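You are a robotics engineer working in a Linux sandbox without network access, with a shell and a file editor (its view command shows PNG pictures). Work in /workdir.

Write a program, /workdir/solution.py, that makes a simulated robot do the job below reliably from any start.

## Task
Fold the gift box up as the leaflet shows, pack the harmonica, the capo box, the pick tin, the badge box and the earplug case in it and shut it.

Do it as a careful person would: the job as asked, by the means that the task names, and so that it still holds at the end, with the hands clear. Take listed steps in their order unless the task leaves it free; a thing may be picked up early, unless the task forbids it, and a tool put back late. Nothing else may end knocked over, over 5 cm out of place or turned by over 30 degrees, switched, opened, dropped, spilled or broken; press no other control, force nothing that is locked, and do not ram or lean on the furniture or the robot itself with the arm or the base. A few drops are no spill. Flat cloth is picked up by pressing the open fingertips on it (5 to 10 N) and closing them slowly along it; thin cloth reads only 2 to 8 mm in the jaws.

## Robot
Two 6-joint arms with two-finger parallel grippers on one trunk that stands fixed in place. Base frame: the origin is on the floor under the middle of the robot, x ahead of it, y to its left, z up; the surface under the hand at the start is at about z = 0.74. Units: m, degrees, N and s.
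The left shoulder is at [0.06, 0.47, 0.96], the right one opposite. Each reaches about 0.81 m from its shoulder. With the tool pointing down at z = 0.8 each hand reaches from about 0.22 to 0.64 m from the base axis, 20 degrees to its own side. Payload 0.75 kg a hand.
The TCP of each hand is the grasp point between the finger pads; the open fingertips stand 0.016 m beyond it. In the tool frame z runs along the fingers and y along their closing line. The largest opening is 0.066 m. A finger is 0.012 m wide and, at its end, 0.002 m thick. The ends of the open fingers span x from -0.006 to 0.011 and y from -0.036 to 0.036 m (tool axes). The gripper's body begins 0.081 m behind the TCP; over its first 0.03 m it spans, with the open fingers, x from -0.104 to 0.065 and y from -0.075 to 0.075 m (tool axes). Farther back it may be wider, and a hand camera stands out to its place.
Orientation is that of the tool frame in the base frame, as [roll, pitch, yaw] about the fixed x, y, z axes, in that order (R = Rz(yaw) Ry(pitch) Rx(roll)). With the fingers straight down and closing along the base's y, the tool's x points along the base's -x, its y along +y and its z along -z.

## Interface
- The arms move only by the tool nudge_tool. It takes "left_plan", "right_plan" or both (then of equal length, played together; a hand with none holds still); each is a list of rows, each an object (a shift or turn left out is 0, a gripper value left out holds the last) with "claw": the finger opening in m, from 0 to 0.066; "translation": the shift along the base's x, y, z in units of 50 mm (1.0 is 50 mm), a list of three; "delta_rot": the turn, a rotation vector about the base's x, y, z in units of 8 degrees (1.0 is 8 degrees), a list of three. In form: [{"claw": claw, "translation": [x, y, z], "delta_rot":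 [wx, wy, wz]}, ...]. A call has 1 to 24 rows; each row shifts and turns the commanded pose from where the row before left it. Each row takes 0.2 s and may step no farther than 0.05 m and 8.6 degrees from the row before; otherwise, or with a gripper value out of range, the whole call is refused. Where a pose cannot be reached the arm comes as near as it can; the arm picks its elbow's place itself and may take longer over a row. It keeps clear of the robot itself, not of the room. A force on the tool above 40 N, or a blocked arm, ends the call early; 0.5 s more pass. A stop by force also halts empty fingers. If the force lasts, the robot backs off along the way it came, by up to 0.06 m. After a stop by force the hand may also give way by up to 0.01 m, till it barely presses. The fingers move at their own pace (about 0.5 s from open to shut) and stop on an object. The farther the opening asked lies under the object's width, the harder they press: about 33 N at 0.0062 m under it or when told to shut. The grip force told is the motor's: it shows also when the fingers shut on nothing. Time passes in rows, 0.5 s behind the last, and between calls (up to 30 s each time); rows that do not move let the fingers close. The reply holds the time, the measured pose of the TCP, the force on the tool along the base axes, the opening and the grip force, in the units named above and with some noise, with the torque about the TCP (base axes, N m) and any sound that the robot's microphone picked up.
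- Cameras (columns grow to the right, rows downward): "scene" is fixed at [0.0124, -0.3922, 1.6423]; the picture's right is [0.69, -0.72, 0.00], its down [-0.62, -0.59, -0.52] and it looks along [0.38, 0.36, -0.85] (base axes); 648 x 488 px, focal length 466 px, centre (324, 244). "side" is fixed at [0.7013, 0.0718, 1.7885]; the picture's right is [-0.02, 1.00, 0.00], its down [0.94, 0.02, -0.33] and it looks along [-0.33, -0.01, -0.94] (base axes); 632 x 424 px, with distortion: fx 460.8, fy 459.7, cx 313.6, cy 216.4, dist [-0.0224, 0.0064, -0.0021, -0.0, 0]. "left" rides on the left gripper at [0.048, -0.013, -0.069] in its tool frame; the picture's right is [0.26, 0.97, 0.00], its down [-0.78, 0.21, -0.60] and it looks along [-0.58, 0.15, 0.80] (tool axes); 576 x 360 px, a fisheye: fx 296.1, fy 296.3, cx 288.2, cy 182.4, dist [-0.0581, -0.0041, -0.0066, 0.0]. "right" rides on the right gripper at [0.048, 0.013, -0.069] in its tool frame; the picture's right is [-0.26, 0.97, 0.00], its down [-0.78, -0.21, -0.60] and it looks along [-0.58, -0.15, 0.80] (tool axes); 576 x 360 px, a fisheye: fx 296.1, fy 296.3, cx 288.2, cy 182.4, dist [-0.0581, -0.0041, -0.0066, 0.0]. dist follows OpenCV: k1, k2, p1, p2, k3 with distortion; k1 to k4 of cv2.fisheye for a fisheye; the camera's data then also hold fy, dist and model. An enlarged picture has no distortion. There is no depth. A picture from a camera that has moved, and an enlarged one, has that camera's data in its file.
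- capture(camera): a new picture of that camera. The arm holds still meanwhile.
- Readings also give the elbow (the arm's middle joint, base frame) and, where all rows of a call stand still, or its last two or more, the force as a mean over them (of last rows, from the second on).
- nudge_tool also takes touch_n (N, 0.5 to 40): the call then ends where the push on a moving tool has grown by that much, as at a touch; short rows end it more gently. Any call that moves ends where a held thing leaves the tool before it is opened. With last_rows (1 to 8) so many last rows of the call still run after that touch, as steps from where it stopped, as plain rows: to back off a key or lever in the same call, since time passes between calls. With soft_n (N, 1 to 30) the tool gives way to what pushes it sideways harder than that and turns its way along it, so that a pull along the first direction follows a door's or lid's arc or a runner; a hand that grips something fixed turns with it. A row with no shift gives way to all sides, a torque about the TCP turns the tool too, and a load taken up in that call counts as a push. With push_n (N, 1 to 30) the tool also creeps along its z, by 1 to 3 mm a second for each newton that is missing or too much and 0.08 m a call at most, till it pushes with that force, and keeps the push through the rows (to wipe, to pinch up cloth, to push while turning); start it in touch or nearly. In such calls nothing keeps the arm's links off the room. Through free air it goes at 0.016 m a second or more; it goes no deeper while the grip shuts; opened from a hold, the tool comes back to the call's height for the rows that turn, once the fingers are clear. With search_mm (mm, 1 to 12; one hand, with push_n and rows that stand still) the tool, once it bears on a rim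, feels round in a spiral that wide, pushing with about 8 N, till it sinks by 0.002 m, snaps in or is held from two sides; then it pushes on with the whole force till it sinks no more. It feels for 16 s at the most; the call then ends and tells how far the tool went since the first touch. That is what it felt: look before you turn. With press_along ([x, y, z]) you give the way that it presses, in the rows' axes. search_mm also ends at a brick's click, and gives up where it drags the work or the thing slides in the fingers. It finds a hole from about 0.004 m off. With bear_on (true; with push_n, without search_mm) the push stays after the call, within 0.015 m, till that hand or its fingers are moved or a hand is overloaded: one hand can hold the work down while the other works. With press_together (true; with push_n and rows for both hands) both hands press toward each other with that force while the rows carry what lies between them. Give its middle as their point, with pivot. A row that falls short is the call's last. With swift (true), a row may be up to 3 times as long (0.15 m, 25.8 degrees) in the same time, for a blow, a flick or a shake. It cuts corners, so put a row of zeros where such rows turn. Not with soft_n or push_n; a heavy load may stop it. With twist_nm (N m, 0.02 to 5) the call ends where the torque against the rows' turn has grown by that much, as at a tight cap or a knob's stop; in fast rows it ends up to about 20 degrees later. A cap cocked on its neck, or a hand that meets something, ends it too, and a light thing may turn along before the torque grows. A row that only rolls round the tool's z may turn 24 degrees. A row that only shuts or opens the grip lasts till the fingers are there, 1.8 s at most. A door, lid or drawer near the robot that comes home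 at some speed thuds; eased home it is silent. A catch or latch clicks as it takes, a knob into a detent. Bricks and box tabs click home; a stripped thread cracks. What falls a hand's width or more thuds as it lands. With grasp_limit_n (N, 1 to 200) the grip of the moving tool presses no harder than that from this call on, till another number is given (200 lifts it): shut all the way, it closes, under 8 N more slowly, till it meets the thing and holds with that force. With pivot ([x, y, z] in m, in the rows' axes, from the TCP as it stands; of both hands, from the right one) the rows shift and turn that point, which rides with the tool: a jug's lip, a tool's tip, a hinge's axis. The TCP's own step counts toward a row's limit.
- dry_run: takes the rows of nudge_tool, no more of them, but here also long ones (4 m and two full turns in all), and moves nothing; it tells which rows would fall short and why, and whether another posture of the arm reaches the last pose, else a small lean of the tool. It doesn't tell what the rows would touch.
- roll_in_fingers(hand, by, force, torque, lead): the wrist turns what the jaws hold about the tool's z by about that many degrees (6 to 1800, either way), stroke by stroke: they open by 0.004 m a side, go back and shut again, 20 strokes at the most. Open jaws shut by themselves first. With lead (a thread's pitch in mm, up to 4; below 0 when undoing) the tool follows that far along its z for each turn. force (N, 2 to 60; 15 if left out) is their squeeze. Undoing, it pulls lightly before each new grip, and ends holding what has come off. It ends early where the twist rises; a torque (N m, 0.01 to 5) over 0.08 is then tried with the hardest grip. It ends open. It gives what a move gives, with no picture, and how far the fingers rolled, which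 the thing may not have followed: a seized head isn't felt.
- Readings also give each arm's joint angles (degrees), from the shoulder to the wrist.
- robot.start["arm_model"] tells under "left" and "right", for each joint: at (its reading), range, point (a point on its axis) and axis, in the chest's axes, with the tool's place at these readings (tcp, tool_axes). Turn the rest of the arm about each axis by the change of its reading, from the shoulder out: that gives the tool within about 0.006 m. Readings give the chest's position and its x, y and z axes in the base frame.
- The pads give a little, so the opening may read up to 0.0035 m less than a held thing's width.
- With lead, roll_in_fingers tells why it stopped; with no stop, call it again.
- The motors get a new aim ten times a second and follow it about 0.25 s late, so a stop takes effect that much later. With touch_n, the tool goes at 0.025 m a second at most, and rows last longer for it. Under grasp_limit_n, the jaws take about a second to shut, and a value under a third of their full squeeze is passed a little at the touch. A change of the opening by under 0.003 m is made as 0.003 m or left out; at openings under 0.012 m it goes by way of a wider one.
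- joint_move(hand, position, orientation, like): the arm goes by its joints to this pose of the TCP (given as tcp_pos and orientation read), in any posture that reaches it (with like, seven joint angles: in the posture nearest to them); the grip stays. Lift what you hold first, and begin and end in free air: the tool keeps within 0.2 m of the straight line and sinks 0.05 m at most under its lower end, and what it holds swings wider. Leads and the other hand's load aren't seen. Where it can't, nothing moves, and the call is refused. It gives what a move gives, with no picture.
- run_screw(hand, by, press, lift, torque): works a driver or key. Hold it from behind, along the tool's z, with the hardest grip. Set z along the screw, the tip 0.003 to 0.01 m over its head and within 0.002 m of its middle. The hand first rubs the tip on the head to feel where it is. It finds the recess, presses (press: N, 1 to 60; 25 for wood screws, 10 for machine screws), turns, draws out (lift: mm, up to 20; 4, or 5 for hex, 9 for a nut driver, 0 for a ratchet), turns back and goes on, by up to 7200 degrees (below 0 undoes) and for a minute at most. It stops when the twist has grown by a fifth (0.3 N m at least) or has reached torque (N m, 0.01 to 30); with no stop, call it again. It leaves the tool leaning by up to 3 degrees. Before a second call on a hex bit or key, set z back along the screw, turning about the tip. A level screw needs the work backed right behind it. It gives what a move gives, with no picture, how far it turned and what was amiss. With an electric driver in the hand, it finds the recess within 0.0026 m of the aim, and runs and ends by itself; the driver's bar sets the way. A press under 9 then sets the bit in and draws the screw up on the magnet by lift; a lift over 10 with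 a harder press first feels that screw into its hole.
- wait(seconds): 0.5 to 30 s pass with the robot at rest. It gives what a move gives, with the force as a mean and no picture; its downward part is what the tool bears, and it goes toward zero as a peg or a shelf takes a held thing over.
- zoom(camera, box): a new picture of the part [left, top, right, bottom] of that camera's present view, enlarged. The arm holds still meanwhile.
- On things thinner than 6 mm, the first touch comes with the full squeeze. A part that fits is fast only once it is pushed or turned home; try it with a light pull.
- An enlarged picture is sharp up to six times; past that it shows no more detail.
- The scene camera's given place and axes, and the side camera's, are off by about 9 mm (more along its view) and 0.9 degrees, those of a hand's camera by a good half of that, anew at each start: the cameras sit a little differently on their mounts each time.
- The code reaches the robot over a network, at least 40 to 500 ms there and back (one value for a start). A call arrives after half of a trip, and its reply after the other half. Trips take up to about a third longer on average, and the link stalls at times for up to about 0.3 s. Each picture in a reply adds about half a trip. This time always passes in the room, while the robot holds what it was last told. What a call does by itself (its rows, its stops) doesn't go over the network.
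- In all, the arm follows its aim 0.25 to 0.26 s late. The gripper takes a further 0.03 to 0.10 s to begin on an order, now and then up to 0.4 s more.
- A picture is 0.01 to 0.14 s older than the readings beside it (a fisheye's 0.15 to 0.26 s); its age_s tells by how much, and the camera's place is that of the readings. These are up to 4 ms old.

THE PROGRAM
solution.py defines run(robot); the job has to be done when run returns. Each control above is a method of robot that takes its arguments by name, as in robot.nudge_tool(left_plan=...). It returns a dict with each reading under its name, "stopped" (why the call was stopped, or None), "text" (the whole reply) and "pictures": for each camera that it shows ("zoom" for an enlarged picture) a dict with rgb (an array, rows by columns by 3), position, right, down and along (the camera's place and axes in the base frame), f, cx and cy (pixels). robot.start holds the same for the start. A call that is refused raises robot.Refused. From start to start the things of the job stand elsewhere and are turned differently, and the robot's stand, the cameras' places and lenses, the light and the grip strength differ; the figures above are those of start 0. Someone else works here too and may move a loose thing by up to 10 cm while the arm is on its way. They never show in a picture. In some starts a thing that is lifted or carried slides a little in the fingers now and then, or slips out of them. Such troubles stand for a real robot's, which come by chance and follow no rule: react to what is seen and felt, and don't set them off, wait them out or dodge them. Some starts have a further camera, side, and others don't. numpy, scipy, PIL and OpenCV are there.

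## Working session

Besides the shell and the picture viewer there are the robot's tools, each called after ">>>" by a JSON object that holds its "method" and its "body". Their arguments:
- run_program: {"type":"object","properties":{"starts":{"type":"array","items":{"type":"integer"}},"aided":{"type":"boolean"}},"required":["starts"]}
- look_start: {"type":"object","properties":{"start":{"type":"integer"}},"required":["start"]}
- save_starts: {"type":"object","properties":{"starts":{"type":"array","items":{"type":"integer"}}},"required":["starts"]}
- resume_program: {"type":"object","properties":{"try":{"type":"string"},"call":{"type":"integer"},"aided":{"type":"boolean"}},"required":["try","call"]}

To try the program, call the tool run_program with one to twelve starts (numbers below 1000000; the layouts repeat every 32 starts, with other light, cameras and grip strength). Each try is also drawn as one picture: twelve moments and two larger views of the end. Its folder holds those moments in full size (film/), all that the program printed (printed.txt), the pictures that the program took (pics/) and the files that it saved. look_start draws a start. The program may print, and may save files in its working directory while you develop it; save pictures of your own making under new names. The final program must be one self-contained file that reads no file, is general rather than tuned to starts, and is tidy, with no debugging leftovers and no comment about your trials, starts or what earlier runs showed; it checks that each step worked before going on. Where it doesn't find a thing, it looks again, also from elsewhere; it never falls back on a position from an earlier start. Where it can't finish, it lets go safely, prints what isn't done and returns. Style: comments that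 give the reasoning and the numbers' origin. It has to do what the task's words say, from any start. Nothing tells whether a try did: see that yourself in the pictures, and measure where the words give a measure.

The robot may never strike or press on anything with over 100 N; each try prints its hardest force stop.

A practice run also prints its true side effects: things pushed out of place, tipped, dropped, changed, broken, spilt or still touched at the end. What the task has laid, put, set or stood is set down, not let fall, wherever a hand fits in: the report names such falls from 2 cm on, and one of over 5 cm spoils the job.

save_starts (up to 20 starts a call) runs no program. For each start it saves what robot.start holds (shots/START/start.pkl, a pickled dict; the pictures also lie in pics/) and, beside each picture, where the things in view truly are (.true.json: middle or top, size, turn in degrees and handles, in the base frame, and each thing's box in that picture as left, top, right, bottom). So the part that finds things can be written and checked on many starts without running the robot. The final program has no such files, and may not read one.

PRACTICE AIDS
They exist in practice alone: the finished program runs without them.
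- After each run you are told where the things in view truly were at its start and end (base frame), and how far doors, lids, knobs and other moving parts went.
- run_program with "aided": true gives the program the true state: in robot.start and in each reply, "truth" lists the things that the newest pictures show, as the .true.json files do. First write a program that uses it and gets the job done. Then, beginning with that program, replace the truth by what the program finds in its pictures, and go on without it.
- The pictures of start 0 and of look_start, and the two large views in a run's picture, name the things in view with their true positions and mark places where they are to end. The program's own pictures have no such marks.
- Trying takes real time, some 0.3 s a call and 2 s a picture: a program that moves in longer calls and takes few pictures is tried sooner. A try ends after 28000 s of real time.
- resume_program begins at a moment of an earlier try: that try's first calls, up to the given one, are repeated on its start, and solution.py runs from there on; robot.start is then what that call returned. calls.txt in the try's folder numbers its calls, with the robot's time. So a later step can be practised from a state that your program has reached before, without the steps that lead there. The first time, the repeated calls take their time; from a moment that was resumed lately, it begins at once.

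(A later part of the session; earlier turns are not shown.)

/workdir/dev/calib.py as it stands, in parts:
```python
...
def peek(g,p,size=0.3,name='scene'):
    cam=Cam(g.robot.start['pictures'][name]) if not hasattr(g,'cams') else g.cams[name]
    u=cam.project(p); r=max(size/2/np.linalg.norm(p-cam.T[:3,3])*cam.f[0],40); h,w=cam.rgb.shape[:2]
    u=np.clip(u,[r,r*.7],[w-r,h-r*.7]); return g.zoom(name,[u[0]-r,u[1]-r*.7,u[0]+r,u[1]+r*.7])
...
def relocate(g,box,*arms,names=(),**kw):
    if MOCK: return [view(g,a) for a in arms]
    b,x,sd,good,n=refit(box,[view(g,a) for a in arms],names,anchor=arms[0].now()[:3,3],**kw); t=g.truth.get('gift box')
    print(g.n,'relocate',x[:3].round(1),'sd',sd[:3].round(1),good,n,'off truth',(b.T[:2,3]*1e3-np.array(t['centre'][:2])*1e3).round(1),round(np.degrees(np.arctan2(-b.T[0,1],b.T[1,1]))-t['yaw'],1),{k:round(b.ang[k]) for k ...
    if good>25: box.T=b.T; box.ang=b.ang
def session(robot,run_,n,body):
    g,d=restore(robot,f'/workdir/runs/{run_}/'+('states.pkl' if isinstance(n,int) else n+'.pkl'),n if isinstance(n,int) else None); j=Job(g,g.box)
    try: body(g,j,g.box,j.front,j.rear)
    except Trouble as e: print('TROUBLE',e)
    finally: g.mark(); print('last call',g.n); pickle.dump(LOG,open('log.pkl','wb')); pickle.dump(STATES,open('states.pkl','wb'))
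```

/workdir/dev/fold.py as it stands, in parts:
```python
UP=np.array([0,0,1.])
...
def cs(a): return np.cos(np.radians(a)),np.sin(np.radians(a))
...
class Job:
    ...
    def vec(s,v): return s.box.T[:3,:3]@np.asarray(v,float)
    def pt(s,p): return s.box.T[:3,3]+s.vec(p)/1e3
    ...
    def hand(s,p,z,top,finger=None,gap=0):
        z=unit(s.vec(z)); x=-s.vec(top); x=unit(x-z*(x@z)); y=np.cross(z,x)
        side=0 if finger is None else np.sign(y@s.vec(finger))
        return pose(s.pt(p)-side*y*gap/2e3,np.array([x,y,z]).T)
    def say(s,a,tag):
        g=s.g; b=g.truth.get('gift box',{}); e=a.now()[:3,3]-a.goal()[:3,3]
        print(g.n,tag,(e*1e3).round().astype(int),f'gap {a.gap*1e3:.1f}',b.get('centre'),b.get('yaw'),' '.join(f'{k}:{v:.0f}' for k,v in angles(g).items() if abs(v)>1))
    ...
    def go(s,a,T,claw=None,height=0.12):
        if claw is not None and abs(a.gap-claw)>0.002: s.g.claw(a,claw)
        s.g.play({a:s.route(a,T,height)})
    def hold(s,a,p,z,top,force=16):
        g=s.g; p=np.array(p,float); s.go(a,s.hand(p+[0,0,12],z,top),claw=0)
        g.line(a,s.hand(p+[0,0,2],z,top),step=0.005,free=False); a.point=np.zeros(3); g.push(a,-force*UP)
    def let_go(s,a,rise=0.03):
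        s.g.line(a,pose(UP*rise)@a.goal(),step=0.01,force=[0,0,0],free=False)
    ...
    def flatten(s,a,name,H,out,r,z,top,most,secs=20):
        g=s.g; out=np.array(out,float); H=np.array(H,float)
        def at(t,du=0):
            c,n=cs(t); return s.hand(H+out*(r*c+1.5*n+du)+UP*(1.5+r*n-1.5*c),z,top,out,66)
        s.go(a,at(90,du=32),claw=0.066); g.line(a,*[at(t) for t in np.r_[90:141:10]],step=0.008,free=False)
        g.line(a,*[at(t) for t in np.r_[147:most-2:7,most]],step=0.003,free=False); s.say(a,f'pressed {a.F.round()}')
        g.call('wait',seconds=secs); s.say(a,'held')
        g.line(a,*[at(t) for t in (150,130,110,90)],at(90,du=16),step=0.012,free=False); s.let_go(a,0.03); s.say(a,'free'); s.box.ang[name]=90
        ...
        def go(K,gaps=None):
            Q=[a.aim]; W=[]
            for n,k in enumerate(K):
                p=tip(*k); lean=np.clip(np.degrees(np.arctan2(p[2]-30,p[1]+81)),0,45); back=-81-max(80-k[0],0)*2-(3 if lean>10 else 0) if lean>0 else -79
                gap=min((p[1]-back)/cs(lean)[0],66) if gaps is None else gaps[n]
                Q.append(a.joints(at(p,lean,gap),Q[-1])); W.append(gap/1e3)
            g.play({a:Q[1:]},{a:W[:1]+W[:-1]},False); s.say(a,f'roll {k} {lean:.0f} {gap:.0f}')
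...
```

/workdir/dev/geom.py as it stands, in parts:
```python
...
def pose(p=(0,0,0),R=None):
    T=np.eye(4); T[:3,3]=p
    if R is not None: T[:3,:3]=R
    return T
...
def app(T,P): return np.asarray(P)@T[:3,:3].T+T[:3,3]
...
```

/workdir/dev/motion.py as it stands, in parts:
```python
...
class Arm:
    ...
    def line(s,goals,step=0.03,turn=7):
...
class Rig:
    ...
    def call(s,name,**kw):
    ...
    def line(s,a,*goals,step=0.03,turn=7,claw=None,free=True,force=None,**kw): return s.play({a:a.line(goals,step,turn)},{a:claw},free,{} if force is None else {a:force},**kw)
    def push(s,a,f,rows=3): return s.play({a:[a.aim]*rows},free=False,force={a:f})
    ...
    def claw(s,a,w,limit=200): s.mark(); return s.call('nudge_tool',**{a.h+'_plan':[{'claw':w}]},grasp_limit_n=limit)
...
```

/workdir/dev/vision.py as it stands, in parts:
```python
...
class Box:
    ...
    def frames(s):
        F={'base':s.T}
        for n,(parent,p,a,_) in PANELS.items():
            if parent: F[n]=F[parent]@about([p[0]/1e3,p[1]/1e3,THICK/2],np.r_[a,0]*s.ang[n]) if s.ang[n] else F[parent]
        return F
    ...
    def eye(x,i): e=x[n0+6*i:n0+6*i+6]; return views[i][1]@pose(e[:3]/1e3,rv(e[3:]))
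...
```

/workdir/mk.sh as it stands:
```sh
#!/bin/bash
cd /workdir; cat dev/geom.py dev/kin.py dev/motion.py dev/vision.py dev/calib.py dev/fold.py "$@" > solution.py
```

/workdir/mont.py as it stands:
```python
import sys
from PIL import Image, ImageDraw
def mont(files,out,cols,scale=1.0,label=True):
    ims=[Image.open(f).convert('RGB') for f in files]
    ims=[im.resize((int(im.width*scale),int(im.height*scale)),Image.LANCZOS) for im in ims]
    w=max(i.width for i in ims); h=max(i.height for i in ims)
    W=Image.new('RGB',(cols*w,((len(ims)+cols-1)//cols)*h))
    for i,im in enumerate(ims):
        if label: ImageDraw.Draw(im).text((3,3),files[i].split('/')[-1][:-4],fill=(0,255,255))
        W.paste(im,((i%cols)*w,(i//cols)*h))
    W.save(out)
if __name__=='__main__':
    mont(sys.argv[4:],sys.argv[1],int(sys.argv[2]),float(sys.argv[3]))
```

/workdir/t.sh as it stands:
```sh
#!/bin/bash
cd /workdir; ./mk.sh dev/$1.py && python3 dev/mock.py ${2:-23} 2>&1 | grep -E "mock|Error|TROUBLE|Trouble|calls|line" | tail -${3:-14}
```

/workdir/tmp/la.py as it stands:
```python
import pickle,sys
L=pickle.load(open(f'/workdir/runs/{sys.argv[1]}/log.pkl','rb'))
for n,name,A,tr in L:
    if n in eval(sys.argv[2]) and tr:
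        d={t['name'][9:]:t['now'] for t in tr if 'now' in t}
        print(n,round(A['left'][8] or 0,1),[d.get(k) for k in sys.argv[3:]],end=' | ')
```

>>> {"method": "resume_program", "body": {"try": "047_start23", "call": 255, "aided": true}}

```text
start 23: the program ran to its end; ended at 941 s after 132 calls; force stops 0; side effects: none; picture: runs/048_start23/film.png
truly, at the start (base frame, m): gift box middle [0.388, -0.06, 0.741], turned -4.0 degrees; harmonica middle [0.428, -0.369, 0.75], turned -20.0 degrees; gift box inside top [0.388, -0.059, 0.743], turned -4.0 degrees; capo box middle [0.598, -0.346, 0.75], turned 98.0 degrees; pick tin middle [0.325, -0.477, 0.749], turned 149.0 degrees; badge box middle [0.291, 0.298, 0.749], turned 172.0 degrees; earplug case middle [0.473, 0.441, 0.75], turned -24.0 degrees; gift box inner wall middle [0.375, -0.222, 0.741], turned to -0.0 degrees (shut 90.0, open 0.0); gift box wall top middle [0.378, -0.193, 0.741], turned to -0.0 degrees (shut 90.0, open 0.0); gift box front wall middle [0.38, -0.163, 0.741], turned to -0.0 degrees (shut 90.0, open 0.0); gift box right front ear middle [0.503, -0.172, 0.741], turned to -0.0 degrees (shut 90.0, open 0.0); gift box left front ear middle [0.257, -0.153, 0.741], turned to -0.0 degrees (shut 90.0, open 0.0); gift box left back ear middle [0.273, 0.051, 0.741], turned to 0.0 degrees (shut 90.0, open 0.0); gift box left lid wing middle [0.291, 0.152, 0.741], turned to 0.0 degrees (shut 90.0, open 0.0); gift box left side middle [0.265, -0.051, 0.741], turned to 0.0 degrees (shut 90.0, open 0.0); gift box back wall middle [0.395, 0.043, 0.741], turned to -0.0 degrees (shut 90.0, open 0.0)
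truly, at the end (base frame, m): gift box middle [0.41, -0.068, 0.742], turned -1.0 degrees; harmonica middle [0.424, -0.359, 0.75], turned -20.0 degrees; gift box inside top [0.41, -0.066, 0.743], turned -1.0 degrees; capo box middle [0.598, -0.346, 0.75], turned 98.0 degrees; pick tin middle [0.325, -0.477, 0.749], turned 149.0 degrees; badge box middle [0.291, 0.298, 0.749], turned 172.0 degrees; earplug case middle [0.473, 0.441, 0.75], turned -24.0 degrees; gift box lid flap middle [0.417, 0.211, 0.763], turned to 72.5 degrees (shut 90.0, open 0.0); gift box lid middle [0.415, 0.133, 0.742], turned to -0.0 degrees (shut 90.0, open 0.0); gift box right lid wing middle [0.513, 0.134, 0.761], turned to 72.0 degrees (shut 90.0, open 0.0); gift box left lid wing middle [0.315, 0.139, 0.76], turned to 65.4 degrees (shut 90.0, open 0.0); gift box back wall middle [0.413, 0.035, 0.742], turned to 0.0 degrees (shut 90.0, open 0.0); gift box left back ear middle [0.344, 0.01, 0.768], turned to 83.2 degrees (shut 90.0, open 0.0); gift box right back ear middle [0.479, 0.004, 0.768], turned to 89.3 degrees (shut 90.0, open 0.0); gift box left side middle [0.313, -0.066, 0.768], turned to 89.5 degrees (shut 90.0, open 0.0); gift box right side middle [0.507, -0.07, 0.768], turned to 89.2 degrees (shut 90.0, open 0.0)
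truly, parts that move: gift box inner wall turns from 90 (shut) to 0 (open) degrees: -0 at the start, -0 to 106.6 on the way, 91.3 at the end; gift box wall top turns from 90 (shut) to 0 (open) degrees: -0 at the start, -0 to 91 on the way, 88 at the end; gift box front wall turns from 90 (shut) to 0 (open) degrees: -0 at the start, -0 to 90.6 on the way, 89.5 at the end; gift box right front ear turns from 90 (shut) to 0 (open) degrees: -0 at the start, -0 to 89.6 on the way, 89.6 at the end; gift box left front ear turns from 90 (shut) to 0 (open) degrees: -0 at the start, -0 to 90.1 on the way, 89.6 at the end; gift box left back ear turns from 90 (shut) to 0 (open) degrees: 0 at the start, -22.2 to 140.2 on the way, 83.2 at the end; gift box left lid wing turns from 90 (shut) to 0 (open) degrees: 0 at the start, 0 to 121.5 on the way, 65.4 at the end; gift box left side turns from 90 (shut) to 0 (open) degrees: 0 at the start, 0 to 89.5 on the way, 89.5 at the end
0.3] 93 94 off truth [ 1.3 -1.9] 0.1 {'wing-': 70}
326 down -1.3 [ 3 -1  1] gap 66.0 [0.402, -0.065, 0.742] -4.0 -back ear:83 -lid wing:66 +back ear:89 +side:89
327 level -1.8 [ 2 -1  1] gap 65.6 [0.402, -0.065, 0.742] -4.0 -back ear:83 -lid wing:66 +back ear:89 +side:89
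330 pinch 48.8 48.6 lean [3 0 1] gap 42.2 [0.403, -0.065, 0.742] -3.0 +front ear:90 -back ear:83 -lid wing:66 +lid wing:32 +back ear:89 +side:89
336 pinch 43.2 42.8 lean [ 3 -2  2] gap 40.8 [0.406, -0.069, 0.742] -1.0 -back ear:83 -lid wing:65 -side:90 +lid wing:62 +back ear:89 +side:89
342 pinch 40.0 26.4 lean [-2  0 -6] gap 2.8 [0.411, -0.067, 0.741] -2.0 -back ear:83 -lid wing:65 -side:90 +lid wing:128 +back ear:89 +side:89
344 clamp [4 1 2] gap 2.8 [0.409, -0.065, 0.742] -2.0 -back ear:83 -lid wing:65 -side:90 +lid wing:131 +back ear:89 +side:89
347 raised [ 0  1 -5] gap 27.2 [0.404, -0.064, 0.742] -1.0 +front ear:90 -back ear:83 -lid wing:65 +lid wing:72 +back ear:89 +side:89
351 relocate [3.2 0.8 2.5] sd [1.6 0.8 0.3] 62 62 off truth [ 2.6 -2.1] -0.3 {'wing-': 70, 'wing+': 71}
354 down -2.1 [-1 -1  1] gap 66.0 [0.404, -0.064, 0.742] -1.0 -back ear:83 -lid wing:65 -side:90 +lid wing:72 +back ear:89 +side:89
357 pinch 52.4 52.2 lean [-2 -4 -4] gap 30.8 [0.403, -0.058, 0.742] -1.0 -back ear:83 -lid wing:65 -side:90 lid flap:3 +lid wing:72 +back ear:89 +side:89
359 raised [-1  0 -1] gap 55.8 [0.405, -0.061, 0.742] -1.0 -back ear:83 -lid wing:65 -side:90 lid flap:3 +lid wing:72 +back ear:89 +side:89
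363 relocate [1.7 2.2 0. ] sd [1.6 0.8 0.3] 64 64 off truth [ 3.3 -2.9] -0.3 {'wing-': 70, 'wing+': 71, 'flap': 3}
366 down -2.0 [ 1 -1  1] gap 65.8 [0.407, -0.063, 0.742] -2.0 -back ear:83 -lid wing:65 -side:90 lid flap:3 +lid wing:72 +back ear:89 +side:89
369 pinch 50.4 50.2 lean [1 3 0] gap 43.6 [0.407, -0.061, 0.742] -2.0 -back ear:83 -lid wing:65 -side:90 lid flap:36 +lid wing:72 +back ear:89 +side:89
375 pinch 41.6 41.4 lean [2 2 1] gap 39.8 [0.408, -0.066, 0.742] -2.0 -back ear:83 -lid wing:65 -side:90 lid flap:64 +lid wing:72 +back ear:89 +side:89
381 pinch 40.8 32.2 lean [-2  1 -9] gap 3.0 [0.407, -0.055, 0.741] -1.0 -back ear:83 -lid wing:65 -side:90 lid flap:128 +lid wing:72 +back ear:89 +side:89
383 clamp [3 1 1] gap 2.8 [0.413, -0.065, 0.742] -1.0 -back ear:83 -lid wing:65 -side:90 lid flap:129 +lid wing:72 +back ear:89 +side:89
386 raised [ 0 -1 -1] gap 27.2 [0.41, -0.068, 0.742] -1.0 -back ear:83 -lid wing:65 -side:90 lid flap:72 +lid wing:72 +back ear:89 +side:89
last call 387
```

```bash
cd /workdir && head -30 runs/048_start23/printed.txt | sed -e 's/[-+]front ear:[0-9]* //g' | cut -c1-170; ls runs/048_start23/pics | tail -3
```

```text
257 off [2 1 0] gap 0.0 [0.393, -0.058, 0.742] -3.0 inner wall:89 wall top:90 front wall:90 -back ear:-22 -side:89 +back ear:-42 +side:89
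264 relocate [-0.8  2.7  0.4] sd [1.1 0.7 0.3] 207 223 off truth [ 2. -3.] -0.3 {'back ear-': -20, 'back ear+': -42}
267 ear over [ 3 -1  3] gap 0.0 [0.392, -0.058, 0.741] -3.0 inner wall:91 wall top:90 front wall:90 -back ear:137 -side:90 +side:89
268 held [ 2 -3  2] gap 0.0 [0.392, -0.058, 0.741] -3.0 inner wall:91 wall top:90 front wall:90 -back ear:140 -side:90 +side:89
270 ear free [1 1 0] gap 0.0 [0.392, -0.058, 0.741] -3.0 inner wall:91 wall top:90 front wall:90 -back ear:84 -side:90 +side:89
273 ear over [0 1 0] gap 0.0 [0.392, -0.058, 0.742] -3.0 inner wall:91 wall top:90 front wall:90 -side:90 +back ear:147 +side:89
274 held [ 1 -1  0] gap 0.0 [0.392, -0.058, 0.742] -3.0 inner wall:91 wall top:90 front wall:90 -side:90 +back ear:150 +side:89
276 ear free [ 1  1 -1] gap 0.0 [0.392, -0.058, 0.742] -3.0 inner wall:91 wall top:90 front wall:90 -side:90 +back ear:90 +side:89
285 relocate [ 0.7  0.  -0.2] sd [1.3 0.9 0.2] 141 141 off truth [ 2.7 -3. ] -0.5 {}
288 down -1.9 [-1  1  1] gap 65.8 [0.393, -0.058, 0.742] -3.0 -back ear:84 -side:90 +back ear:90 +side:89
291 pinch 50.0 50.0 lean [ 1  0 -2] gap 35.6 [0.391, -0.059, 0.742] -3.0 -back ear:84 -lid wing:11 -side:90 +back ear:90 +side:89
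297 pinch 46.8 46.4 lean [-3 -3  0] gap 41.2 [0.397, -0.063, 0.742] -3.0 -back ear:84 -lid wing:58 -side:90 +back ear:90 +side:89
303 pinch 37.8 37.6 lean [-2 -2  1] gap 35.6 [0.401, -0.064, 0.742] -2.0 -back ear:83 -lid wing:75 -side:90 +back ear:90 +side:89
309 pinch 33.0 19.6 lean [-1 -4  2] gap 21.6 [0.407, -0.064, 0.742] -1.0 -back ear:83 -lid wing:101 -side:90 +back ear:90 +side:89
314 pinch 25.6 2.8 lean [-4  0  1] gap 2.8 [0.383, -0.062, 0.742] -3.0 -back ear:83 -lid wing:89 -side:90 +back ear:90 +side:89
316 clamp [ 1 -4  2] gap 6.8 [0.401, -0.067, 0.742] -3.0 -back ear:83 -lid wing:122 -side:90 +back ear:89 +side:89
319 raised [-1 -1  0] gap 27.2 [0.402, -0.065, 0.742] -4.0 -back ear:83 -lid wing:66 -side:90 +back ear:89 +side:89
323 relocate [ 8.5 -5.9 -0.4] sd [1.3 0.9 0.3] 93 94 off truth [ 1.3 -1.9] 0.1 {'wing-': 70}
326 down -1.3 [ 3 -1  1] gap 66.0 [0.402, -0.065, 0.742] -4.0 -back ear:83 -lid wing:66 +back ear:89 +side:89
327 level -1.8 [ 2 -1  1] gap 65.6 [0.402, -0.065, 0.742] -4.0 -back ear:83 -lid wing:66 +back ear:89 +side:89
330 pinch 48.8 48.6 lean [3 0 1] gap 42.2 [0.403, -0.065, 0.742] -3.0 -back ear:83 -lid wing:66 +lid wing:32 +back ear:89 +side:89
336 pinch 43.2 42.8 lean [ 3 -2  2] gap 40.8 [0.406, -0.069, 0.742] -1.0 -back ear:83 -lid wing:65 -side:90 +lid wing:62 +back ear:89 +side:89
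342 pinch 40.0 26.4 lean [-2  0 -6] gap 2.8 [0.411, -0.067, 0.741] -2.0 -back ear:83 -lid wing:65 -side:90 +lid wing:128 +back ear:89 +side:89
344 clamp [4 1 2] gap 2.8 [0.409, -0.065, 0.742] -2.0 -back ear:83 -lid wing:65 -side:90 +lid wing:131 +back ear:89 +side:89
347 raised [ 0  1 -5] gap 27.2 [0.404, -0.064, 0.742] -1.0 -back ear:83 -lid wing:65 +lid wing:72 +back ear:89 +side:89
351 relocate [3.2 0.8 2.5] sd [1.6 0.8 0.3] 62 62 off truth [ 2.6 -2.1] -0.3 {'wing-': 70, 'wing+': 71}
354 down -2.1 [-1 -1  1] gap 66.0 [0.404, -0.064, 0.742] -1.0 -back ear:83 -lid wing:65 -side:90 +lid wing:72 +back ear:89 +side:89
357 pinch 52.4 52.2 lean [-2 -4 -4] gap 30.8 [0.403, -0.058, 0.742] -1.0 -back ear:83 -lid wing:65 -side:90 lid flap:3 +lid wing:72 +back ear:89 +side:89
359 raised [-1  0 -1] gap 55.8 [0.405, -0.061, 0.742] -1.0 -back ear:83 -lid wing:65 -side:90 lid flap:3 +lid wing:72 +back ear:89 +side:89
363 relocate [1.7 2.2 0. ] sd [1.6 0.8 0.3] 64 64 off truth [ 3.3 -2.9] -0.3 {'wing-': 70, 'wing+': 71, 'flap': 3}
423_left.png
448_zoom.json
448_zoom.png
```

```bash
cd /workdir && cat > dev/e19.py <<'E'
def body(g,j,box,F,B):
    j.go(B,j.hand((0,240,130),(0,0,-1),(0,-1,0)),claw=0.066); relocate(g,box,B,names=['wing-','wing+','flap'])
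    j.hold(F,(0,30,0),(0,0.5,-1),(1,0,0),20)
    j.flatten(B,'wing-',(-91.8,215,0),(-1,0,0),38,(0,-0.1,-1),(0,-1,0),158)
    j.flatten(B,'wing+',(91.8,215,0),(1,0,0),38,(0,-0.1,-1),(0,-1,0),158)
    j.flatten(B,'flap',(0,272.7,0),(0,1,0),38,(0.1,0,-1),(1,0,0),175)
    j.go(B,j.hand((0,240,130),(0,0,-1),(0,-1,0)),claw=0.066); relocate(g,box,B,names=['wing-','wing+','flap'])
    peek(g,j.pt((0,100,20)),0.5)
def run(robot): session(robot,'048_start23',387,body)
E
./t.sh e19 23 40
```

```text
   ## mock call 394 {'rbar-front': 7, 'rbar-top': 9, 'rbar-inner': 10}
   ## mock call 395 {'rbar-front': 4, 'rbar-top': 4, 'rbar-inner': 4}
   ## mock call 396 {'rbar-front': 4, 'rbar-top': 4, 'rbar-inner': 6}
   ## mock call 397 {'rbar-front': 4, 'rbar-top': 4, 'rbar-inner': 6}
   ## mock call 398 {'rbar-front': 4, 'rbar-top': 4, 'rbar-inner': 6}
   ## mock call 400 {'rbar-front': 4, 'rbar-top': 4, 'rbar-inner': 6}
   ## mock call 401 {'rbar-front': 4, 'rbar-top': 4, 'rbar-inner': 6}
   ## mock call 402 {'rbar-front': 4, 'rbar-top': 4, 'rbar-inner': 6}
   ## mock call 403 {'rbar-front': 4, 'rbar-top': 4, 'rbar-inner': 6}
   ## mock call 404 {'rbar-front': 4, 'rbar-top': 4, 'rbar-inner': 6}
   ## mock call 406 {'rbar-front': 4, 'rbar-top': 4, 'rbar-inner': 6}
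   ## mock call 407 {'rbar-front': 4, 'rbar-top': 4, 'rbar-inner': 6}
   ## mock call 408 {'rbar-front': 4, 'rbar-top': 4, 'rbar-inner': 6}
   ## mock call 409 {'rbar-front': 4, 'rbar-top': 4, 'rbar-inner': 6}
   ## mock call 410 {'rbar-front': 4, 'rbar-top': 4, 'rbar-inner': 6}
   ## mock call 412 {'rbar-front': 4, 'rbar-top': 4, 'rbar-inner': 6}
   ## mock call 413 {'rbar-front': 4, 'rbar-top': 4, 'rbar-inner': 6}
   ## mock call 414 {'rbar-front': 4, 'rbar-top': 4, 'rbar-inner': 6}
calls 30 time 105.99999999999997
```

```bash
cd /workdir && sed -i "s/j.hold(F,(0,30,0),(0,0.5,-1)/j.hold(F,(0,45,0),(0,0.35,-1)/" dev/e19.py && ./t.sh e19 23 40
```

```text
   ## mock call 395 {'rbar-inner': 7, 'rbar-top': 7, 'rbar-front': 12}
   ## mock call 396 {'rbar-front': 12, 'rbar-top': 7, 'rbar-inner': 7}
   ## mock call 397 {'rbar-front': 12, 'rbar-top': 7, 'rbar-inner': 7}
   ## mock call 398 {'rbar-front': 12, 'rbar-top': 7, 'rbar-inner': 7}
   ## mock call 400 {'rbar-front': 12, 'rbar-top': 7, 'rbar-inner': 7}
   ## mock call 401 {'rbar-front': 12, 'rbar-top': 7, 'rbar-inner': 7}
   ## mock call 402 {'rbar-front': 12, 'rbar-top': 7, 'rbar-inner': 7}
   ## mock call 403 {'rbar-front': 12, 'rbar-top': 7, 'rbar-inner': 7}
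   ## mock call 404 {'rbar-front': 12, 'rbar-top': 7, 'rbar-inner': 7}
   ## mock call 406 {'rbar-front': 12, 'rbar-top': 7, 'rbar-inner': 7}
   ## mock call 407 {'rbar-front': 12, 'rbar-top': 7, 'rbar-inner': 7}
   ## mock call 408 {'rbar-front': 12, 'rbar-top': 7, 'rbar-inner': 7}
   ## mock call 409 {'rbar-front': 12, 'rbar-top': 7, 'rbar-inner': 7}
   ## mock call 410 {'rbar-front': 12, 'rbar-top': 7, 'rbar-inner': 7}
   ## mock call 412 {'rbar-front': 12, 'rbar-top': 7, 'rbar-inner': 7}
   ## mock call 413 {'rbar-front': 12, 'rbar-top': 7, 'rbar-inner': 7}
   ## mock call 414 {'rbar-front': 12, 'rbar-top': 7, 'rbar-inner': 7}
calls 30 time 106.19999999999997
```

>>> {"method": "resume_program", "body": {"try": "048_start23", "call": 387, "aided": true}}

```text
start 23: the program ran to its end; ended at 1054 s after 30 calls; force stops 0; side effects: gift box is still touched; picture: runs/049_start23/film.png
truly, at the start (base frame, m): gift box middle [0.388, -0.06, 0.741], turned -4.0 degrees; harmonica middle [0.428, -0.369, 0.75], turned -20.0 degrees; gift box inside top [0.388, -0.059, 0.743], turned -4.0 degrees; capo box middle [0.598, -0.346, 0.75], turned 98.0 degrees; pick tin middle [0.325, -0.477, 0.749], turned 149.0 degrees; badge box middle [0.291, 0.298, 0.749], turned 172.0 degrees; earplug case middle [0.473, 0.441, 0.75], turned -24.0 degrees; gift box inner wall middle [0.375, -0.222, 0.741], turned to -0.0 degrees (shut 90.0, open 0.0); gift box wall top middle [0.378, -0.193, 0.741], turned to -0.0 degrees (shut 90.0, open 0.0); gift box front wall middle [0.38, -0.163, 0.741], turned to -0.0 degrees (shut 90.0, open 0.0); gift box right front ear middle [0.503, -0.172, 0.741], turned to -0.0 degrees (shut 90.0, open 0.0);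 gift box left front ear middle [0.257, -0.153, 0.741], turned to -0.0 degrees (shut 90.0, open 0.0); gift box left back ear middle [0.273, 0.051, 0.741], turned to 0.0 degrees (shut 90.0, open 0.0); gift box left lid wing middle [0.291, 0.152, 0.741], turned to 0.0 degrees (shut 90.0, open 0.0); gift box left side middle [0.265, -0.051, 0.741], turned to 0.0 degrees (shut 90.0, open 0.0); gift box back wall middle [0.395, 0.043, 0.741], turned to -0.0 degrees (shut 90.0, open 0.0)
truly, at the end (base frame, m): gift box middle [0.409, -0.069, 0.741], turned -1.0 degrees; harmonica middle [0.424, -0.359, 0.75], turned -20.0 degrees; gift box inside top [0.409, -0.067, 0.743], turned -1.0 degrees; capo box middle [0.598, -0.346, 0.75], turned 98.0 degrees; pick tin middle [0.325, -0.477, 0.749], turned 149.0 degrees; badge box middle [0.291, 0.298, 0.749], turned 172.0 degrees; earplug case middle [0.473, 0.441, 0.75], turned -24.0 degrees; gift box back wall middle [0.412, 0.034, 0.741], turned to 0.0 degrees (shut 90.0, open 0.0); gift box right back ear middle [0.479, 0.003, 0.768], turned to 89.3 degrees (shut 90.0, open 0.0); gift box left back ear middle [0.344, 0.009, 0.768], turned to 83.1 degrees (shut 90.0, open 0.0); gift box right side middle [0.506, -0.071, 0.768], turned to 89.2 degrees (shut 90.0, open 0.0); gift box inner wall middle [0.408, -0.139, 0.769], turned to 91.4 degrees (shut 90.0, open 0.0); gift box left side middle [0.313, -0.067, 0.768], turned to 89.4 degrees (shut 90.0, open 0.0); gift box front wall middle [0.407, -0.146, 0.768], turned to 89.5 degrees (shut 90.0, open 0.0); gift box wall top middle [0.407, -0.142, 0.795], turned to 87.8 degrees (shut 90.0, open 0.0); gift box lid flap middle [0.416, 0.198, 0.763], turned to 103.7 degrees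 (shut 90.0, open 0.0)
truly, parts that move: gift box inner wall turns from 90 (shut) to 0 (open) degrees: -0 at the start, -0 to 91.4 on the way, 91.4 at the end; gift box wall top turns from 90 (shut) to 0 (open) degrees: -0 at the start, -0 to 91 on the way, 87.8 at the end; gift box front wall turns from 90 (shut) to 0 (open) degrees: -0 at the start, -0 to 90.5 on the way, 89.5 at the end; gift box right front ear turns from 90 (shut) to 0 (open) degrees: -0 at the start, -0 to -0 on the way, -0 at the end; gift box left front ear turns from 90 (shut) to 0 (open) degrees: -0 at the start, -0 to 90.1 on the way, 89.6 at the end; gift box left back ear turns from 90 (shut) to 0 (open) degrees: 0 at the start, -22.2 to 140.2 on the way, 83.1 at the end; gift box left lid wing turns from 90 (shut) to 0 (open) degrees: 0 at the start, 0 to 158.8 on the way, 95.2 at the end; gift box left side turns from 90 (shut) to 0 (open) degrees: 0 at the start, 0 to 89.5 on the way, 89.4 at the end
391 relocate [ 3.7 -7.9  0.2] sd [1.4 0.7 0.3] 292 311 off truth [ 2.2 -3.7] -0.1 {'wing-': 67, 'wing+': 70, 'flap': 74}
398 pressed [-15.  10.   7.] [ 0 -4  2] gap 66.0 [0.41, -0.068, 0.741] -1.0 inner wall:91 -back ear:83 -lid wing:156 -side:89 lid flap:72 +back ear:89 +side:89
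399 held [ 3 -5  1] gap 66.0 [0.41, -0.068, 0.741] -2.0 inner wall:91 -back ear:83 -lid wing:159 -side:89 lid flap:72 +back ear:89 +side:89
401 free [ 1 -1 -1] gap 66.0 [0.41, -0.068, 0.741] -2.0 inner wall:91 front wall:90 -back ear:83 -lid wing:95 -side:89 +back ear:89 +side:89
404 pressed [ 6. -1.  7.] [5 0 3] gap 66.0 [0.41, -0.068, 0.741] -1.0 inner wall:91 -back ear:83 -side:89 lid flap:72 +lid wing:152 +back ear:89 +side:89
405 held [ 1  0 -1] gap 66.0 [0.409, -0.069, 0.741] -1.0 inner wall:91 -back ear:83 -side:89 lid flap:72 +lid wing:160 +back ear:89 +side:89
407 free [ 1  1 -2] gap 66.0 [0.409, -0.069, 0.741] -1.0 inner wall:91 -back ear:83 -side:89 lid flap:72 +lid wing:96 +back ear:89 +side:89
410 pressed [-12.  14.   8.] [3 0 2] gap 66.0 [0.409, -0.069, 0.741] -1.0 inner wall:91 -back ear:83 -lid wing:95 lid flap:172 +lid wing:96 +back ear:89 +side:89
411 held [ 5 -1  2] gap 66.0 [0.409, -0.069, 0.741] -1.0 inner wall:91 -back ear:83 -lid wing:95 lid flap:172 +lid wing:96 +back ear:89 +side:89
413 free [ 2  0 -2] gap 66.0 [0.409, -0.069, 0.741] -1.0 inner wall:91 front wall:90 -back ear:83 -side:89 lid flap:104 +back ear:89 +side:89
416 relocate [-0.3 -0.2 -0.3] sd [1.4 0.8 0.3] 258 284 off truth [ 2.8 -2.9] -0.4 {'wing-': 99, 'wing+': 96, 'flap': 102}
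last call 417
```

```bash
cd /workdir && cat >> dev/fold.py <<'E'
    def lift_lid(s,a,most=55):
        g=s.g
        def at(t,up=0):
            F=Box(np.eye(4),{'back':t}).frames()['lid']; c,n=cs(30)
            return s.hand(app(F,np.array([-91.8,195,24+up])/1e3)*1e3,F[:3,:3]@[0,-n,-c],F[:3,:3]@[0,-1,0])
        s.go(a,at(0),claw=0.03); g.claw(a,0.003 if MOCK else 0,20); s.say(a,'wing gripped')
        g.line(a,*[at(t) for t in np.linspace(0,most,12)[1:]],free=False); s.say(a,'lifted'); g.call('wait',seconds=5)
        g.line(a,*[at(t) for t in np.linspace(most,30,6)[1:]],free=False); g.claw(a,0.03); g.line(a,at(30,45)); s.say(a,'released'); s.box.ang['back']=27
    def on_lid(s,back,lid,d=115,off=0):
        A=back+lid; lean=np.interp(A,[50,90,180],[75,62,38]); c,n=cs(lean); F=Box(np.eye(4),{'back':back,'lid':lid}).frames()['lid']
        return s.hand(app(F,np.array([0,129.6+d,-5*abs(cs(A+lean-90)[0])-off])/1e3)*1e3,(0,-n,-c),(0,-c,n))
    def raise_back(s,a):
        g=s.g; t=s.box.ang['back']
        s.go(a,pose(s.vec([0,0.07,0]))@s.on_lid(t,0,off=10),claw=0,height=0.2); g.line(a,s.on_lid(t,0,off=10))
        for K in (np.linspace(t,60,6),np.linspace(60,80,4),np.linspace(80,90,3)): g.line(a,*[s.on_lid(k,0) for k in K],free=False); s.say(a,f'up {K[-1]}')
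        g.line(a,s.on_lid(90,10),free=False); g.call('wait',seconds=15); s.say(a,'held')
        g.line(a,*[s.on_lid(k,0) for k in np.linspace(90,45,7)],s.on_lid(45,0,off=12),free=False); s.say(a,'free'); s.box.ang['back']=50
E
cat > dev/e20.py <<'E'
def body(g,j,box,F,B):
    j.let_go(F,0.02); j.hold(F,(0,-25,0),(0,0,-1),(1,0,0),18)
    j.lift_lid(B); j.raise_back(B); peek(g,j.pt((0,60,60)),0.5)
    j.let_go(F,0.02); j.hold(F,(0,-73,54),(0,0.7,-1),(1,0,0),12)
    for K in ([(k,0) for k in range(50,91,8)],[(90,k) for k in range(5,36,6)],[(90,41),(90,47)],[(90,53),(90,58)]): g.line(B,*[j.on_lid(*k) for k in K],free=False); j.say(B,f'{K[-1]}')
    j.let_go(F,0.01); g.line(F,j.hand((0,-150,70),(0,0.7,-1),(1,0,0)))
    for k in (64,70,76,82,87,90): g.line(B,j.on_lid(90,k),step=0.006,free=False); j.say(B,f'{k} {B.F.round()}')
    B.point=np.zeros(3); g.push(B,-12*UP); j.say(B,'12'); peek(g,j.pt((0,0,60)),0.5); j.let_go(B,0.02); j.say(B,'off');  j.let_go(B,0.08); j.say(B,'off'); peek(g,j.pt((0,0,60)),0.5)
def run(robot): session(robot,'049_start23',417,body)
E
./t.sh e20 23 40
```

```text
   ## mock call 434 {'lfish-flap': 14}
   ## mock call 438 {'lfish-flap': 13}
   ## mock call 444 {'lfish-lid': 6, 'lfish-flap': 4}
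   ## mock call 445 {'lfish-flap': 4}
calls 43 time 71.80000000000003
```

>>> {"method": "resume_program", "body": {"try": "049_start23", "call": 417, "aided": true}}

```text
start 23: the program ran to its end; ended at 1135 s after 43 calls; force stops 0; side effects: gift box lid is still touched; picture: runs/050_start23/film.png
truly, at the start (base frame, m): gift box middle [0.388, -0.06, 0.741], turned -4.0 degrees; harmonica middle [0.428, -0.369, 0.75], turned -20.0 degrees; gift box inside top [0.388, -0.059, 0.743], turned -4.0 degrees; capo box middle [0.598, -0.346, 0.75], turned 98.0 degrees; pick tin middle [0.325, -0.477, 0.749], turned 149.0 degrees; badge box middle [0.291, 0.298, 0.749], turned 172.0 degrees; earplug case middle [0.473, 0.441, 0.75], turned -24.0 degrees; gift box inner wall middle [0.375, -0.222, 0.741], turned to -0.0 degrees (shut 90.0, open 0.0); gift box wall top middle [0.378, -0.193, 0.741], turned to -0.0 degrees (shut 90.0, open 0.0); gift box front wall middle [0.38, -0.163, 0.741], turned to -0.0 degrees (shut 90.0, open 0.0); gift box right front ear middle [0.503, -0.172, 0.741], turned to -0.0 degrees (shut 90.0, open 0.0); gift box left front ear middle [0.257, -0.153, 0.741], turned to -0.0 degrees (shut 90.0, open 0.0); gift box left back ear middle [0.273, 0.051, 0.741], turned to 0.0 degrees (shut 90.0, open 0.0); gift box left lid wing middle [0.291, 0.152, 0.741], turned to 0.0 degrees (shut 90.0, open 0.0); gift box left side middle [0.265, -0.051, 0.741], turned to 0.0 degrees (shut 90.0, open 0.0); gift box back wall middle [0.395, 0.043, 0.741], turned to -0.0 degrees (shut 90.0, open 0.0)
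truly, at the end (base frame, m): gift box middle [0.405, -0.099, 0.742], turned -5.0 degrees; harmonica middle [0.424, -0.359, 0.75], turned -20.0 degrees; gift box inside top [0.405, -0.098, 0.743], turned -5.0 degrees; capo box middle [0.598, -0.346, 0.75], turned 98.0 degrees; pick tin middle [0.325, -0.477, 0.749], turned 149.0 degrees; badge box middle [0.291, 0.298, 0.749], turned 172.0 degrees; earplug case middle [0.473, 0.441, 0.75], turned -24.0 degrees; gift box lid flap middle [0.402, -0.123, 0.877], turned to 103.2 degrees (shut 90.0, open 0.0); gift box wall top middle [0.398, -0.173, 0.795], turned to 87.8 degrees (shut 90.0, open 0.0); gift box front wall middle [0.398, -0.176, 0.768], turned to 89.5 degrees (shut 90.0, open 0.0); gift box lid middle [0.408, -0.061, 0.845], turned to 56.4 degrees (shut 90.0, open 0.0); gift box inner wall middle [0.398, -0.169, 0.769], turned to 91.5 degrees (shut 90.0, open 0.0); gift box right front ear middle [0.465, -0.179, 0.768], turned to 89.6 degrees (shut 90.0, open 0.0); gift box right lid wing middle [0.496, -0.086, 0.833], turned to 95.7 degrees (shut 90.0, open 0.0); gift box left lid wing middle [0.315, -0.07, 0.833], turned to 90.9 degrees (shut 90.0, open 0.0); gift box right side middle [0.501, -0.108, 0.768], turned to 89.6 degrees (shut 90.0, open 0.0)
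truly, parts that move: gift box inner wall turns from 90 (shut) to 0 (open) degrees: -0 at the start, -0 to 91.5 on the way, 91.5 at the end; gift box wall top turns from 90 (shut) to 0 (open) degrees: -0 at the start, -0 to 87.9 on the way, 87.8 at the end; gift box front wall turns from 90 (shut) to 0 (open) degrees: -0 at the start, -0 to 89.7 on the way, 89.5 at the end; gift box right front ear turns from 90 (shut) to 0 (open) degrees: -0 at the start, -0 to 89.6 on the way, 89.6 at the end; gift box left front ear turns from 90 (shut) to 0 (open) degrees: -0 at the start, -0 to -0 on the way, -0 at the end; gift box left back ear turns from 90 (shut) to 0 (open) degrees: 0 at the start, 0 to 83.2 on the way, 83.1 at the end; gift box left lid wing turns from 90 (shut) to 0 (open) degrees: 0 at the start, 0 to 158.8 on the way, 90.9 at the end; gift box left side turns from 90 (shut) to 0 (open) degrees: 0 at the start, 0 to 89.5 on the way, 89.1 at the end
ont ear:90 back wall:71 lid flap:106 lid:30 +back ear:89 +side:89
438 free [ 1 -1  0] gap 0.0 [0.408, -0.084, 0.741] -4.0 inner wall:91 wall top:88 front wall:90 +front ear:90 -side:89 lid flap:104 lid:15 +back ear:89 +side:89
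444 (90, 0) [2 2 2] gap 0.0 [0.407, -0.084, 0.742] -4.0 inner wall:91 wall top:88 front wall:90 +front ear:90 -lid wing:91 lid flap:104 lid:27 +lid wing:96 +side:89
445 (90, 35) [ 1 -1  4] gap 0.0 [0.407, -0.084, 0.741] -4.0 inner wall:91 wall top:88 front wall:90 +front ear:90 -lid wing:91 lid flap:104 lid:32 +lid wing:96 +side:89
446 (90, 47) [ 1 -1  5] gap 0.0 [0.407, -0.084, 0.741] -4.0 inner wall:91 wall top:88 front wall:90 +front ear:90 -lid wing:91 lid flap:104 lid:39 +lid wing:96 +side:89
447 (90, 58) [ 1 -2  6] gap 0.0 [0.407, -0.084, 0.741] -4.0 inner wall:91 wall top:88 front wall:90 +front ear:90 -lid wing:91 lid flap:104 lid:51 +lid wing:96 +side:89
450 64 [-16.  20.   3.] [ 0 -3  5] gap 0.0 [0.406, -0.086, 0.741] -5.0 inner wall:91 wall top:88 front wall:90 +front ear:90 -lid wing:91 back wall:90 lid flap:104 lid:58 +lid wing:96
451 70 [-18.  21.   3.] [ 0 -4  6] gap 0.0 [0.407, -0.086, 0.741] -5.0 inner wall:91 wall top:88 front wall:90 +front ear:90 -lid wing:91 back wall:90 lid flap:104 lid:64 +lid wing:96
452 76 [-19.  21.   3.] [ 0 -3  7] gap 0.0 [0.407, -0.086, 0.741] -5.0 inner wall:91 wall top:88 front wall:90 +front ear:90 -lid wing:91 back wall:90 lid flap:104 lid:70 +lid wing:96
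453 82 [-18.  22.   4.] [ 0 -3  6] gap 0.0 [0.407, -0.086, 0.741] -5.0 inner wall:91 wall top:88 front wall:90 +front ear:90 -lid wing:91 back wall:90 lid flap:104 lid:77 +lid wing:96
454 87 [-20.  24.   4.] [ 0 -4  5] gap 0.0 [0.407, -0.086, 0.741] -5.0 inner wall:91 wall top:88 front wall:90 +front ear:90 -lid wing:91 lid flap:103 lid:84 +lid wing:96 +side:89
455 90 [-20.  24.   4.] [ 0 -3  6] gap 0.0 [0.407, -0.086, 0.741] -5.0 inner wall:91 wall top:88 front wall:90 +front ear:90 -lid wing:91 lid flap:103 lid:87 +lid wing:96 +side:89
456 12 [-1 -1 -5] gap 0.0 [0.406, -0.084, 0.741] -5.0 inner wall:92 wall top:88 front wall:90 +front ear:90 back wall:90 lid flap:103 lid:93 +lid wing:96 +side:90
458 off [-1 -3 -2] gap 0.0 [0.406, -0.087, 0.741] -5.0 inner wall:92 wall top:88 front wall:90 +front ear:90 -lid wing:91 lid flap:103 lid:80 +lid wing:96 +side:90
459 off [-2 -1 -3] gap 0.0 [0.405, -0.099, 0.742] -5.0 inner wall:92 wall top:88 front wall:90 +front ear:90 -lid wing:91 lid flap:103 lid:56 +lid wing:96 +side:90
last call 460
```

```bash
cd /workdir && head -12 runs/050_start23/printed.txt | sed -e 's/[-+]front ear:[0-9]* //g' | cut -c1-190; python3 tmp/la.py 050_start23 "range(420,461)" "back wall" lid "lid flap"; python3 mont.py tmp/m.png 2 1.0 $(ls runs/050_start23/pics/*zoom.png | tail -3) runs/050_start23/film/11*
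```

```text
424 wing gripped [-2  1 -3] gap 2.0 [0.404, -0.074, 0.741] -2.0 inner wall:91 wall top:88 front wall:90 -lid wing:92 -side:89 +back ear:89 +side:89
425 lifted [-4  1  1] gap 2.0 [0.404, -0.075, 0.741] -2.0 inner wall:91 wall top:88 front wall:90 -lid wing:92 -side:89 lid:8 +back ear:89 +side:89
429 released [1 0 0] gap 30.0 [0.404, -0.075, 0.741] -2.0 inner wall:91 wall top:88 front wall:90 -lid wing:91 -side:89 back wall:18 +back ear:89 +side:89
433 up 60.0 [-2 -4  1] gap 0.0 [0.408, -0.084, 0.741] -4.0 inner wall:91 wall top:88 front wall:90 -lid wing:91 lid flap:104 lid:25 +back ear:89 +side:89
434 up 80.0 [ 0 -1 -1] gap 0.0 [0.408, -0.084, 0.741] -4.0 inner wall:91 wall top:88 front wall:90 -side:89 lid flap:104 lid:32 +back ear:89 +side:89
435 up 90.0 [ 1 -1  1] gap 0.0 [0.408, -0.084, 0.741] -4.0 inner wall:91 wall top:88 front wall:90 back wall:62 lid flap:104 lid:33 +back ear:89 +side:89
437 held [5 1 1] gap 0.0 [0.408, -0.084, 0.741] -4.0 inner wall:91 wall top:88 front wall:90 back wall:71 lid flap:106 lid:30 +back ear:89 +side:89
438 free [ 1 -1  0] gap 0.0 [0.408, -0.084, 0.741] -4.0 inner wall:91 wall top:88 front wall:90 -side:89 lid flap:104 lid:15 +back ear:89 +side:89
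444 (90, 0) [2 2 2] gap 0.0 [0.407, -0.084, 0.742] -4.0 inner wall:91 wall top:88 front wall:90 -lid wing:91 lid flap:104 lid:27 +lid wing:96 +side:89
445 (90, 35) [ 1 -1  4] gap 0.0 [0.407, -0.084, 0.741] -4.0 inner wall:91 wall top:88 front wall:90 -lid wing:91 lid flap:104 lid:32 +lid wing:96 +side:89
446 (90, 47) [ 1 -1  5] gap 0.0 [0.407, -0.084, 0.741] -4.0 inner wall:91 wall top:88 front wall:90 -lid wing:91 lid flap:104 lid:39 +lid wing:96 +side:89
447 (90, 58) [ 1 -2  6] gap 0.0 [0.407, -0.084, 0.741] -4.0 inner wall:91 wall top:88 front wall:90 -lid wing:91 lid flap:104 lid:51 +lid wing:96 +side:89
420 1059.1 [0.0, None, None] | 421 1060.3 [0.0, None, None] | 422 1061.4 [0.0, None, None] | 423 1064.0 [None, -0.0, None] | 424 1065.8 [None, 0.0, None] | 425 1068.6 [None, 8.1, None] | 426 1074.2 [None, 7.8, None] | 427 1075.8 [None, 8.3, None] | 428 1077.6 [None, -0.8, None] | 429 1078.6 [18.4, None, None] | 430 1079.6 [18.4, None, None] | 431 1085.1 [18.4, None, 103.6] | 432 1086.3 [None, -1.0, 110.7] | 433 1088.1 [None, 25.1, 104.3] | 434 1089.5 [None, 31.8, 104.3] | 435 1090.7 [62.1, 33.0, 104.3] | 436 1091.6 [68.4, 32.5, 104.6] | 437 1107.2 [70.6, 29.9, 106.3] | 438 1109.4 [None, 14.9, 104.2] | 439 0 [None, 14.9, 104.2] | 440 1110.6 [None, 14.8, 104.2] | 441 1113.8 [None, 14.8, 104.2] | 442 1114.8 [None, 14.8, 104.2] | 443 1116.0 [None, 14.8, 104.2] | 444 1118.0 [None, 26.6, 104.2] | 445 1119.8 [None, 31.7, 104.1] | 446 1120.8 [None, 39.3, 104.0] | 447 1121.8 [None, 50.8, 103.8] | 448 1122.6 [None, 51.0, 103.8] | 449 1123.8 [90.5, 51.1, 103.8] | 450 1124.8 [90.5, 57.5, 103.7] | 451 1125.8 [90.5, 64.2, 103.7] | 452 1126.8 [90.5, 70.3, 103.6] | 453 1127.8 [90.5, 77.3, 103.5] | 454 1128.8 [None, 83.6, 103.4] | 455 1129.6 [None, 86.6, 103.3] | 456 1130.8 [90.4, 92.8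, 103.3] | 457 0 [90.4, 92.8, 103.3] | 458 1132.2 [None, 80.0, 103.2] | 459 1134.4 [None, 56.4, 103.2] | 460 0 [None, 56.4, 103.2] | 
```

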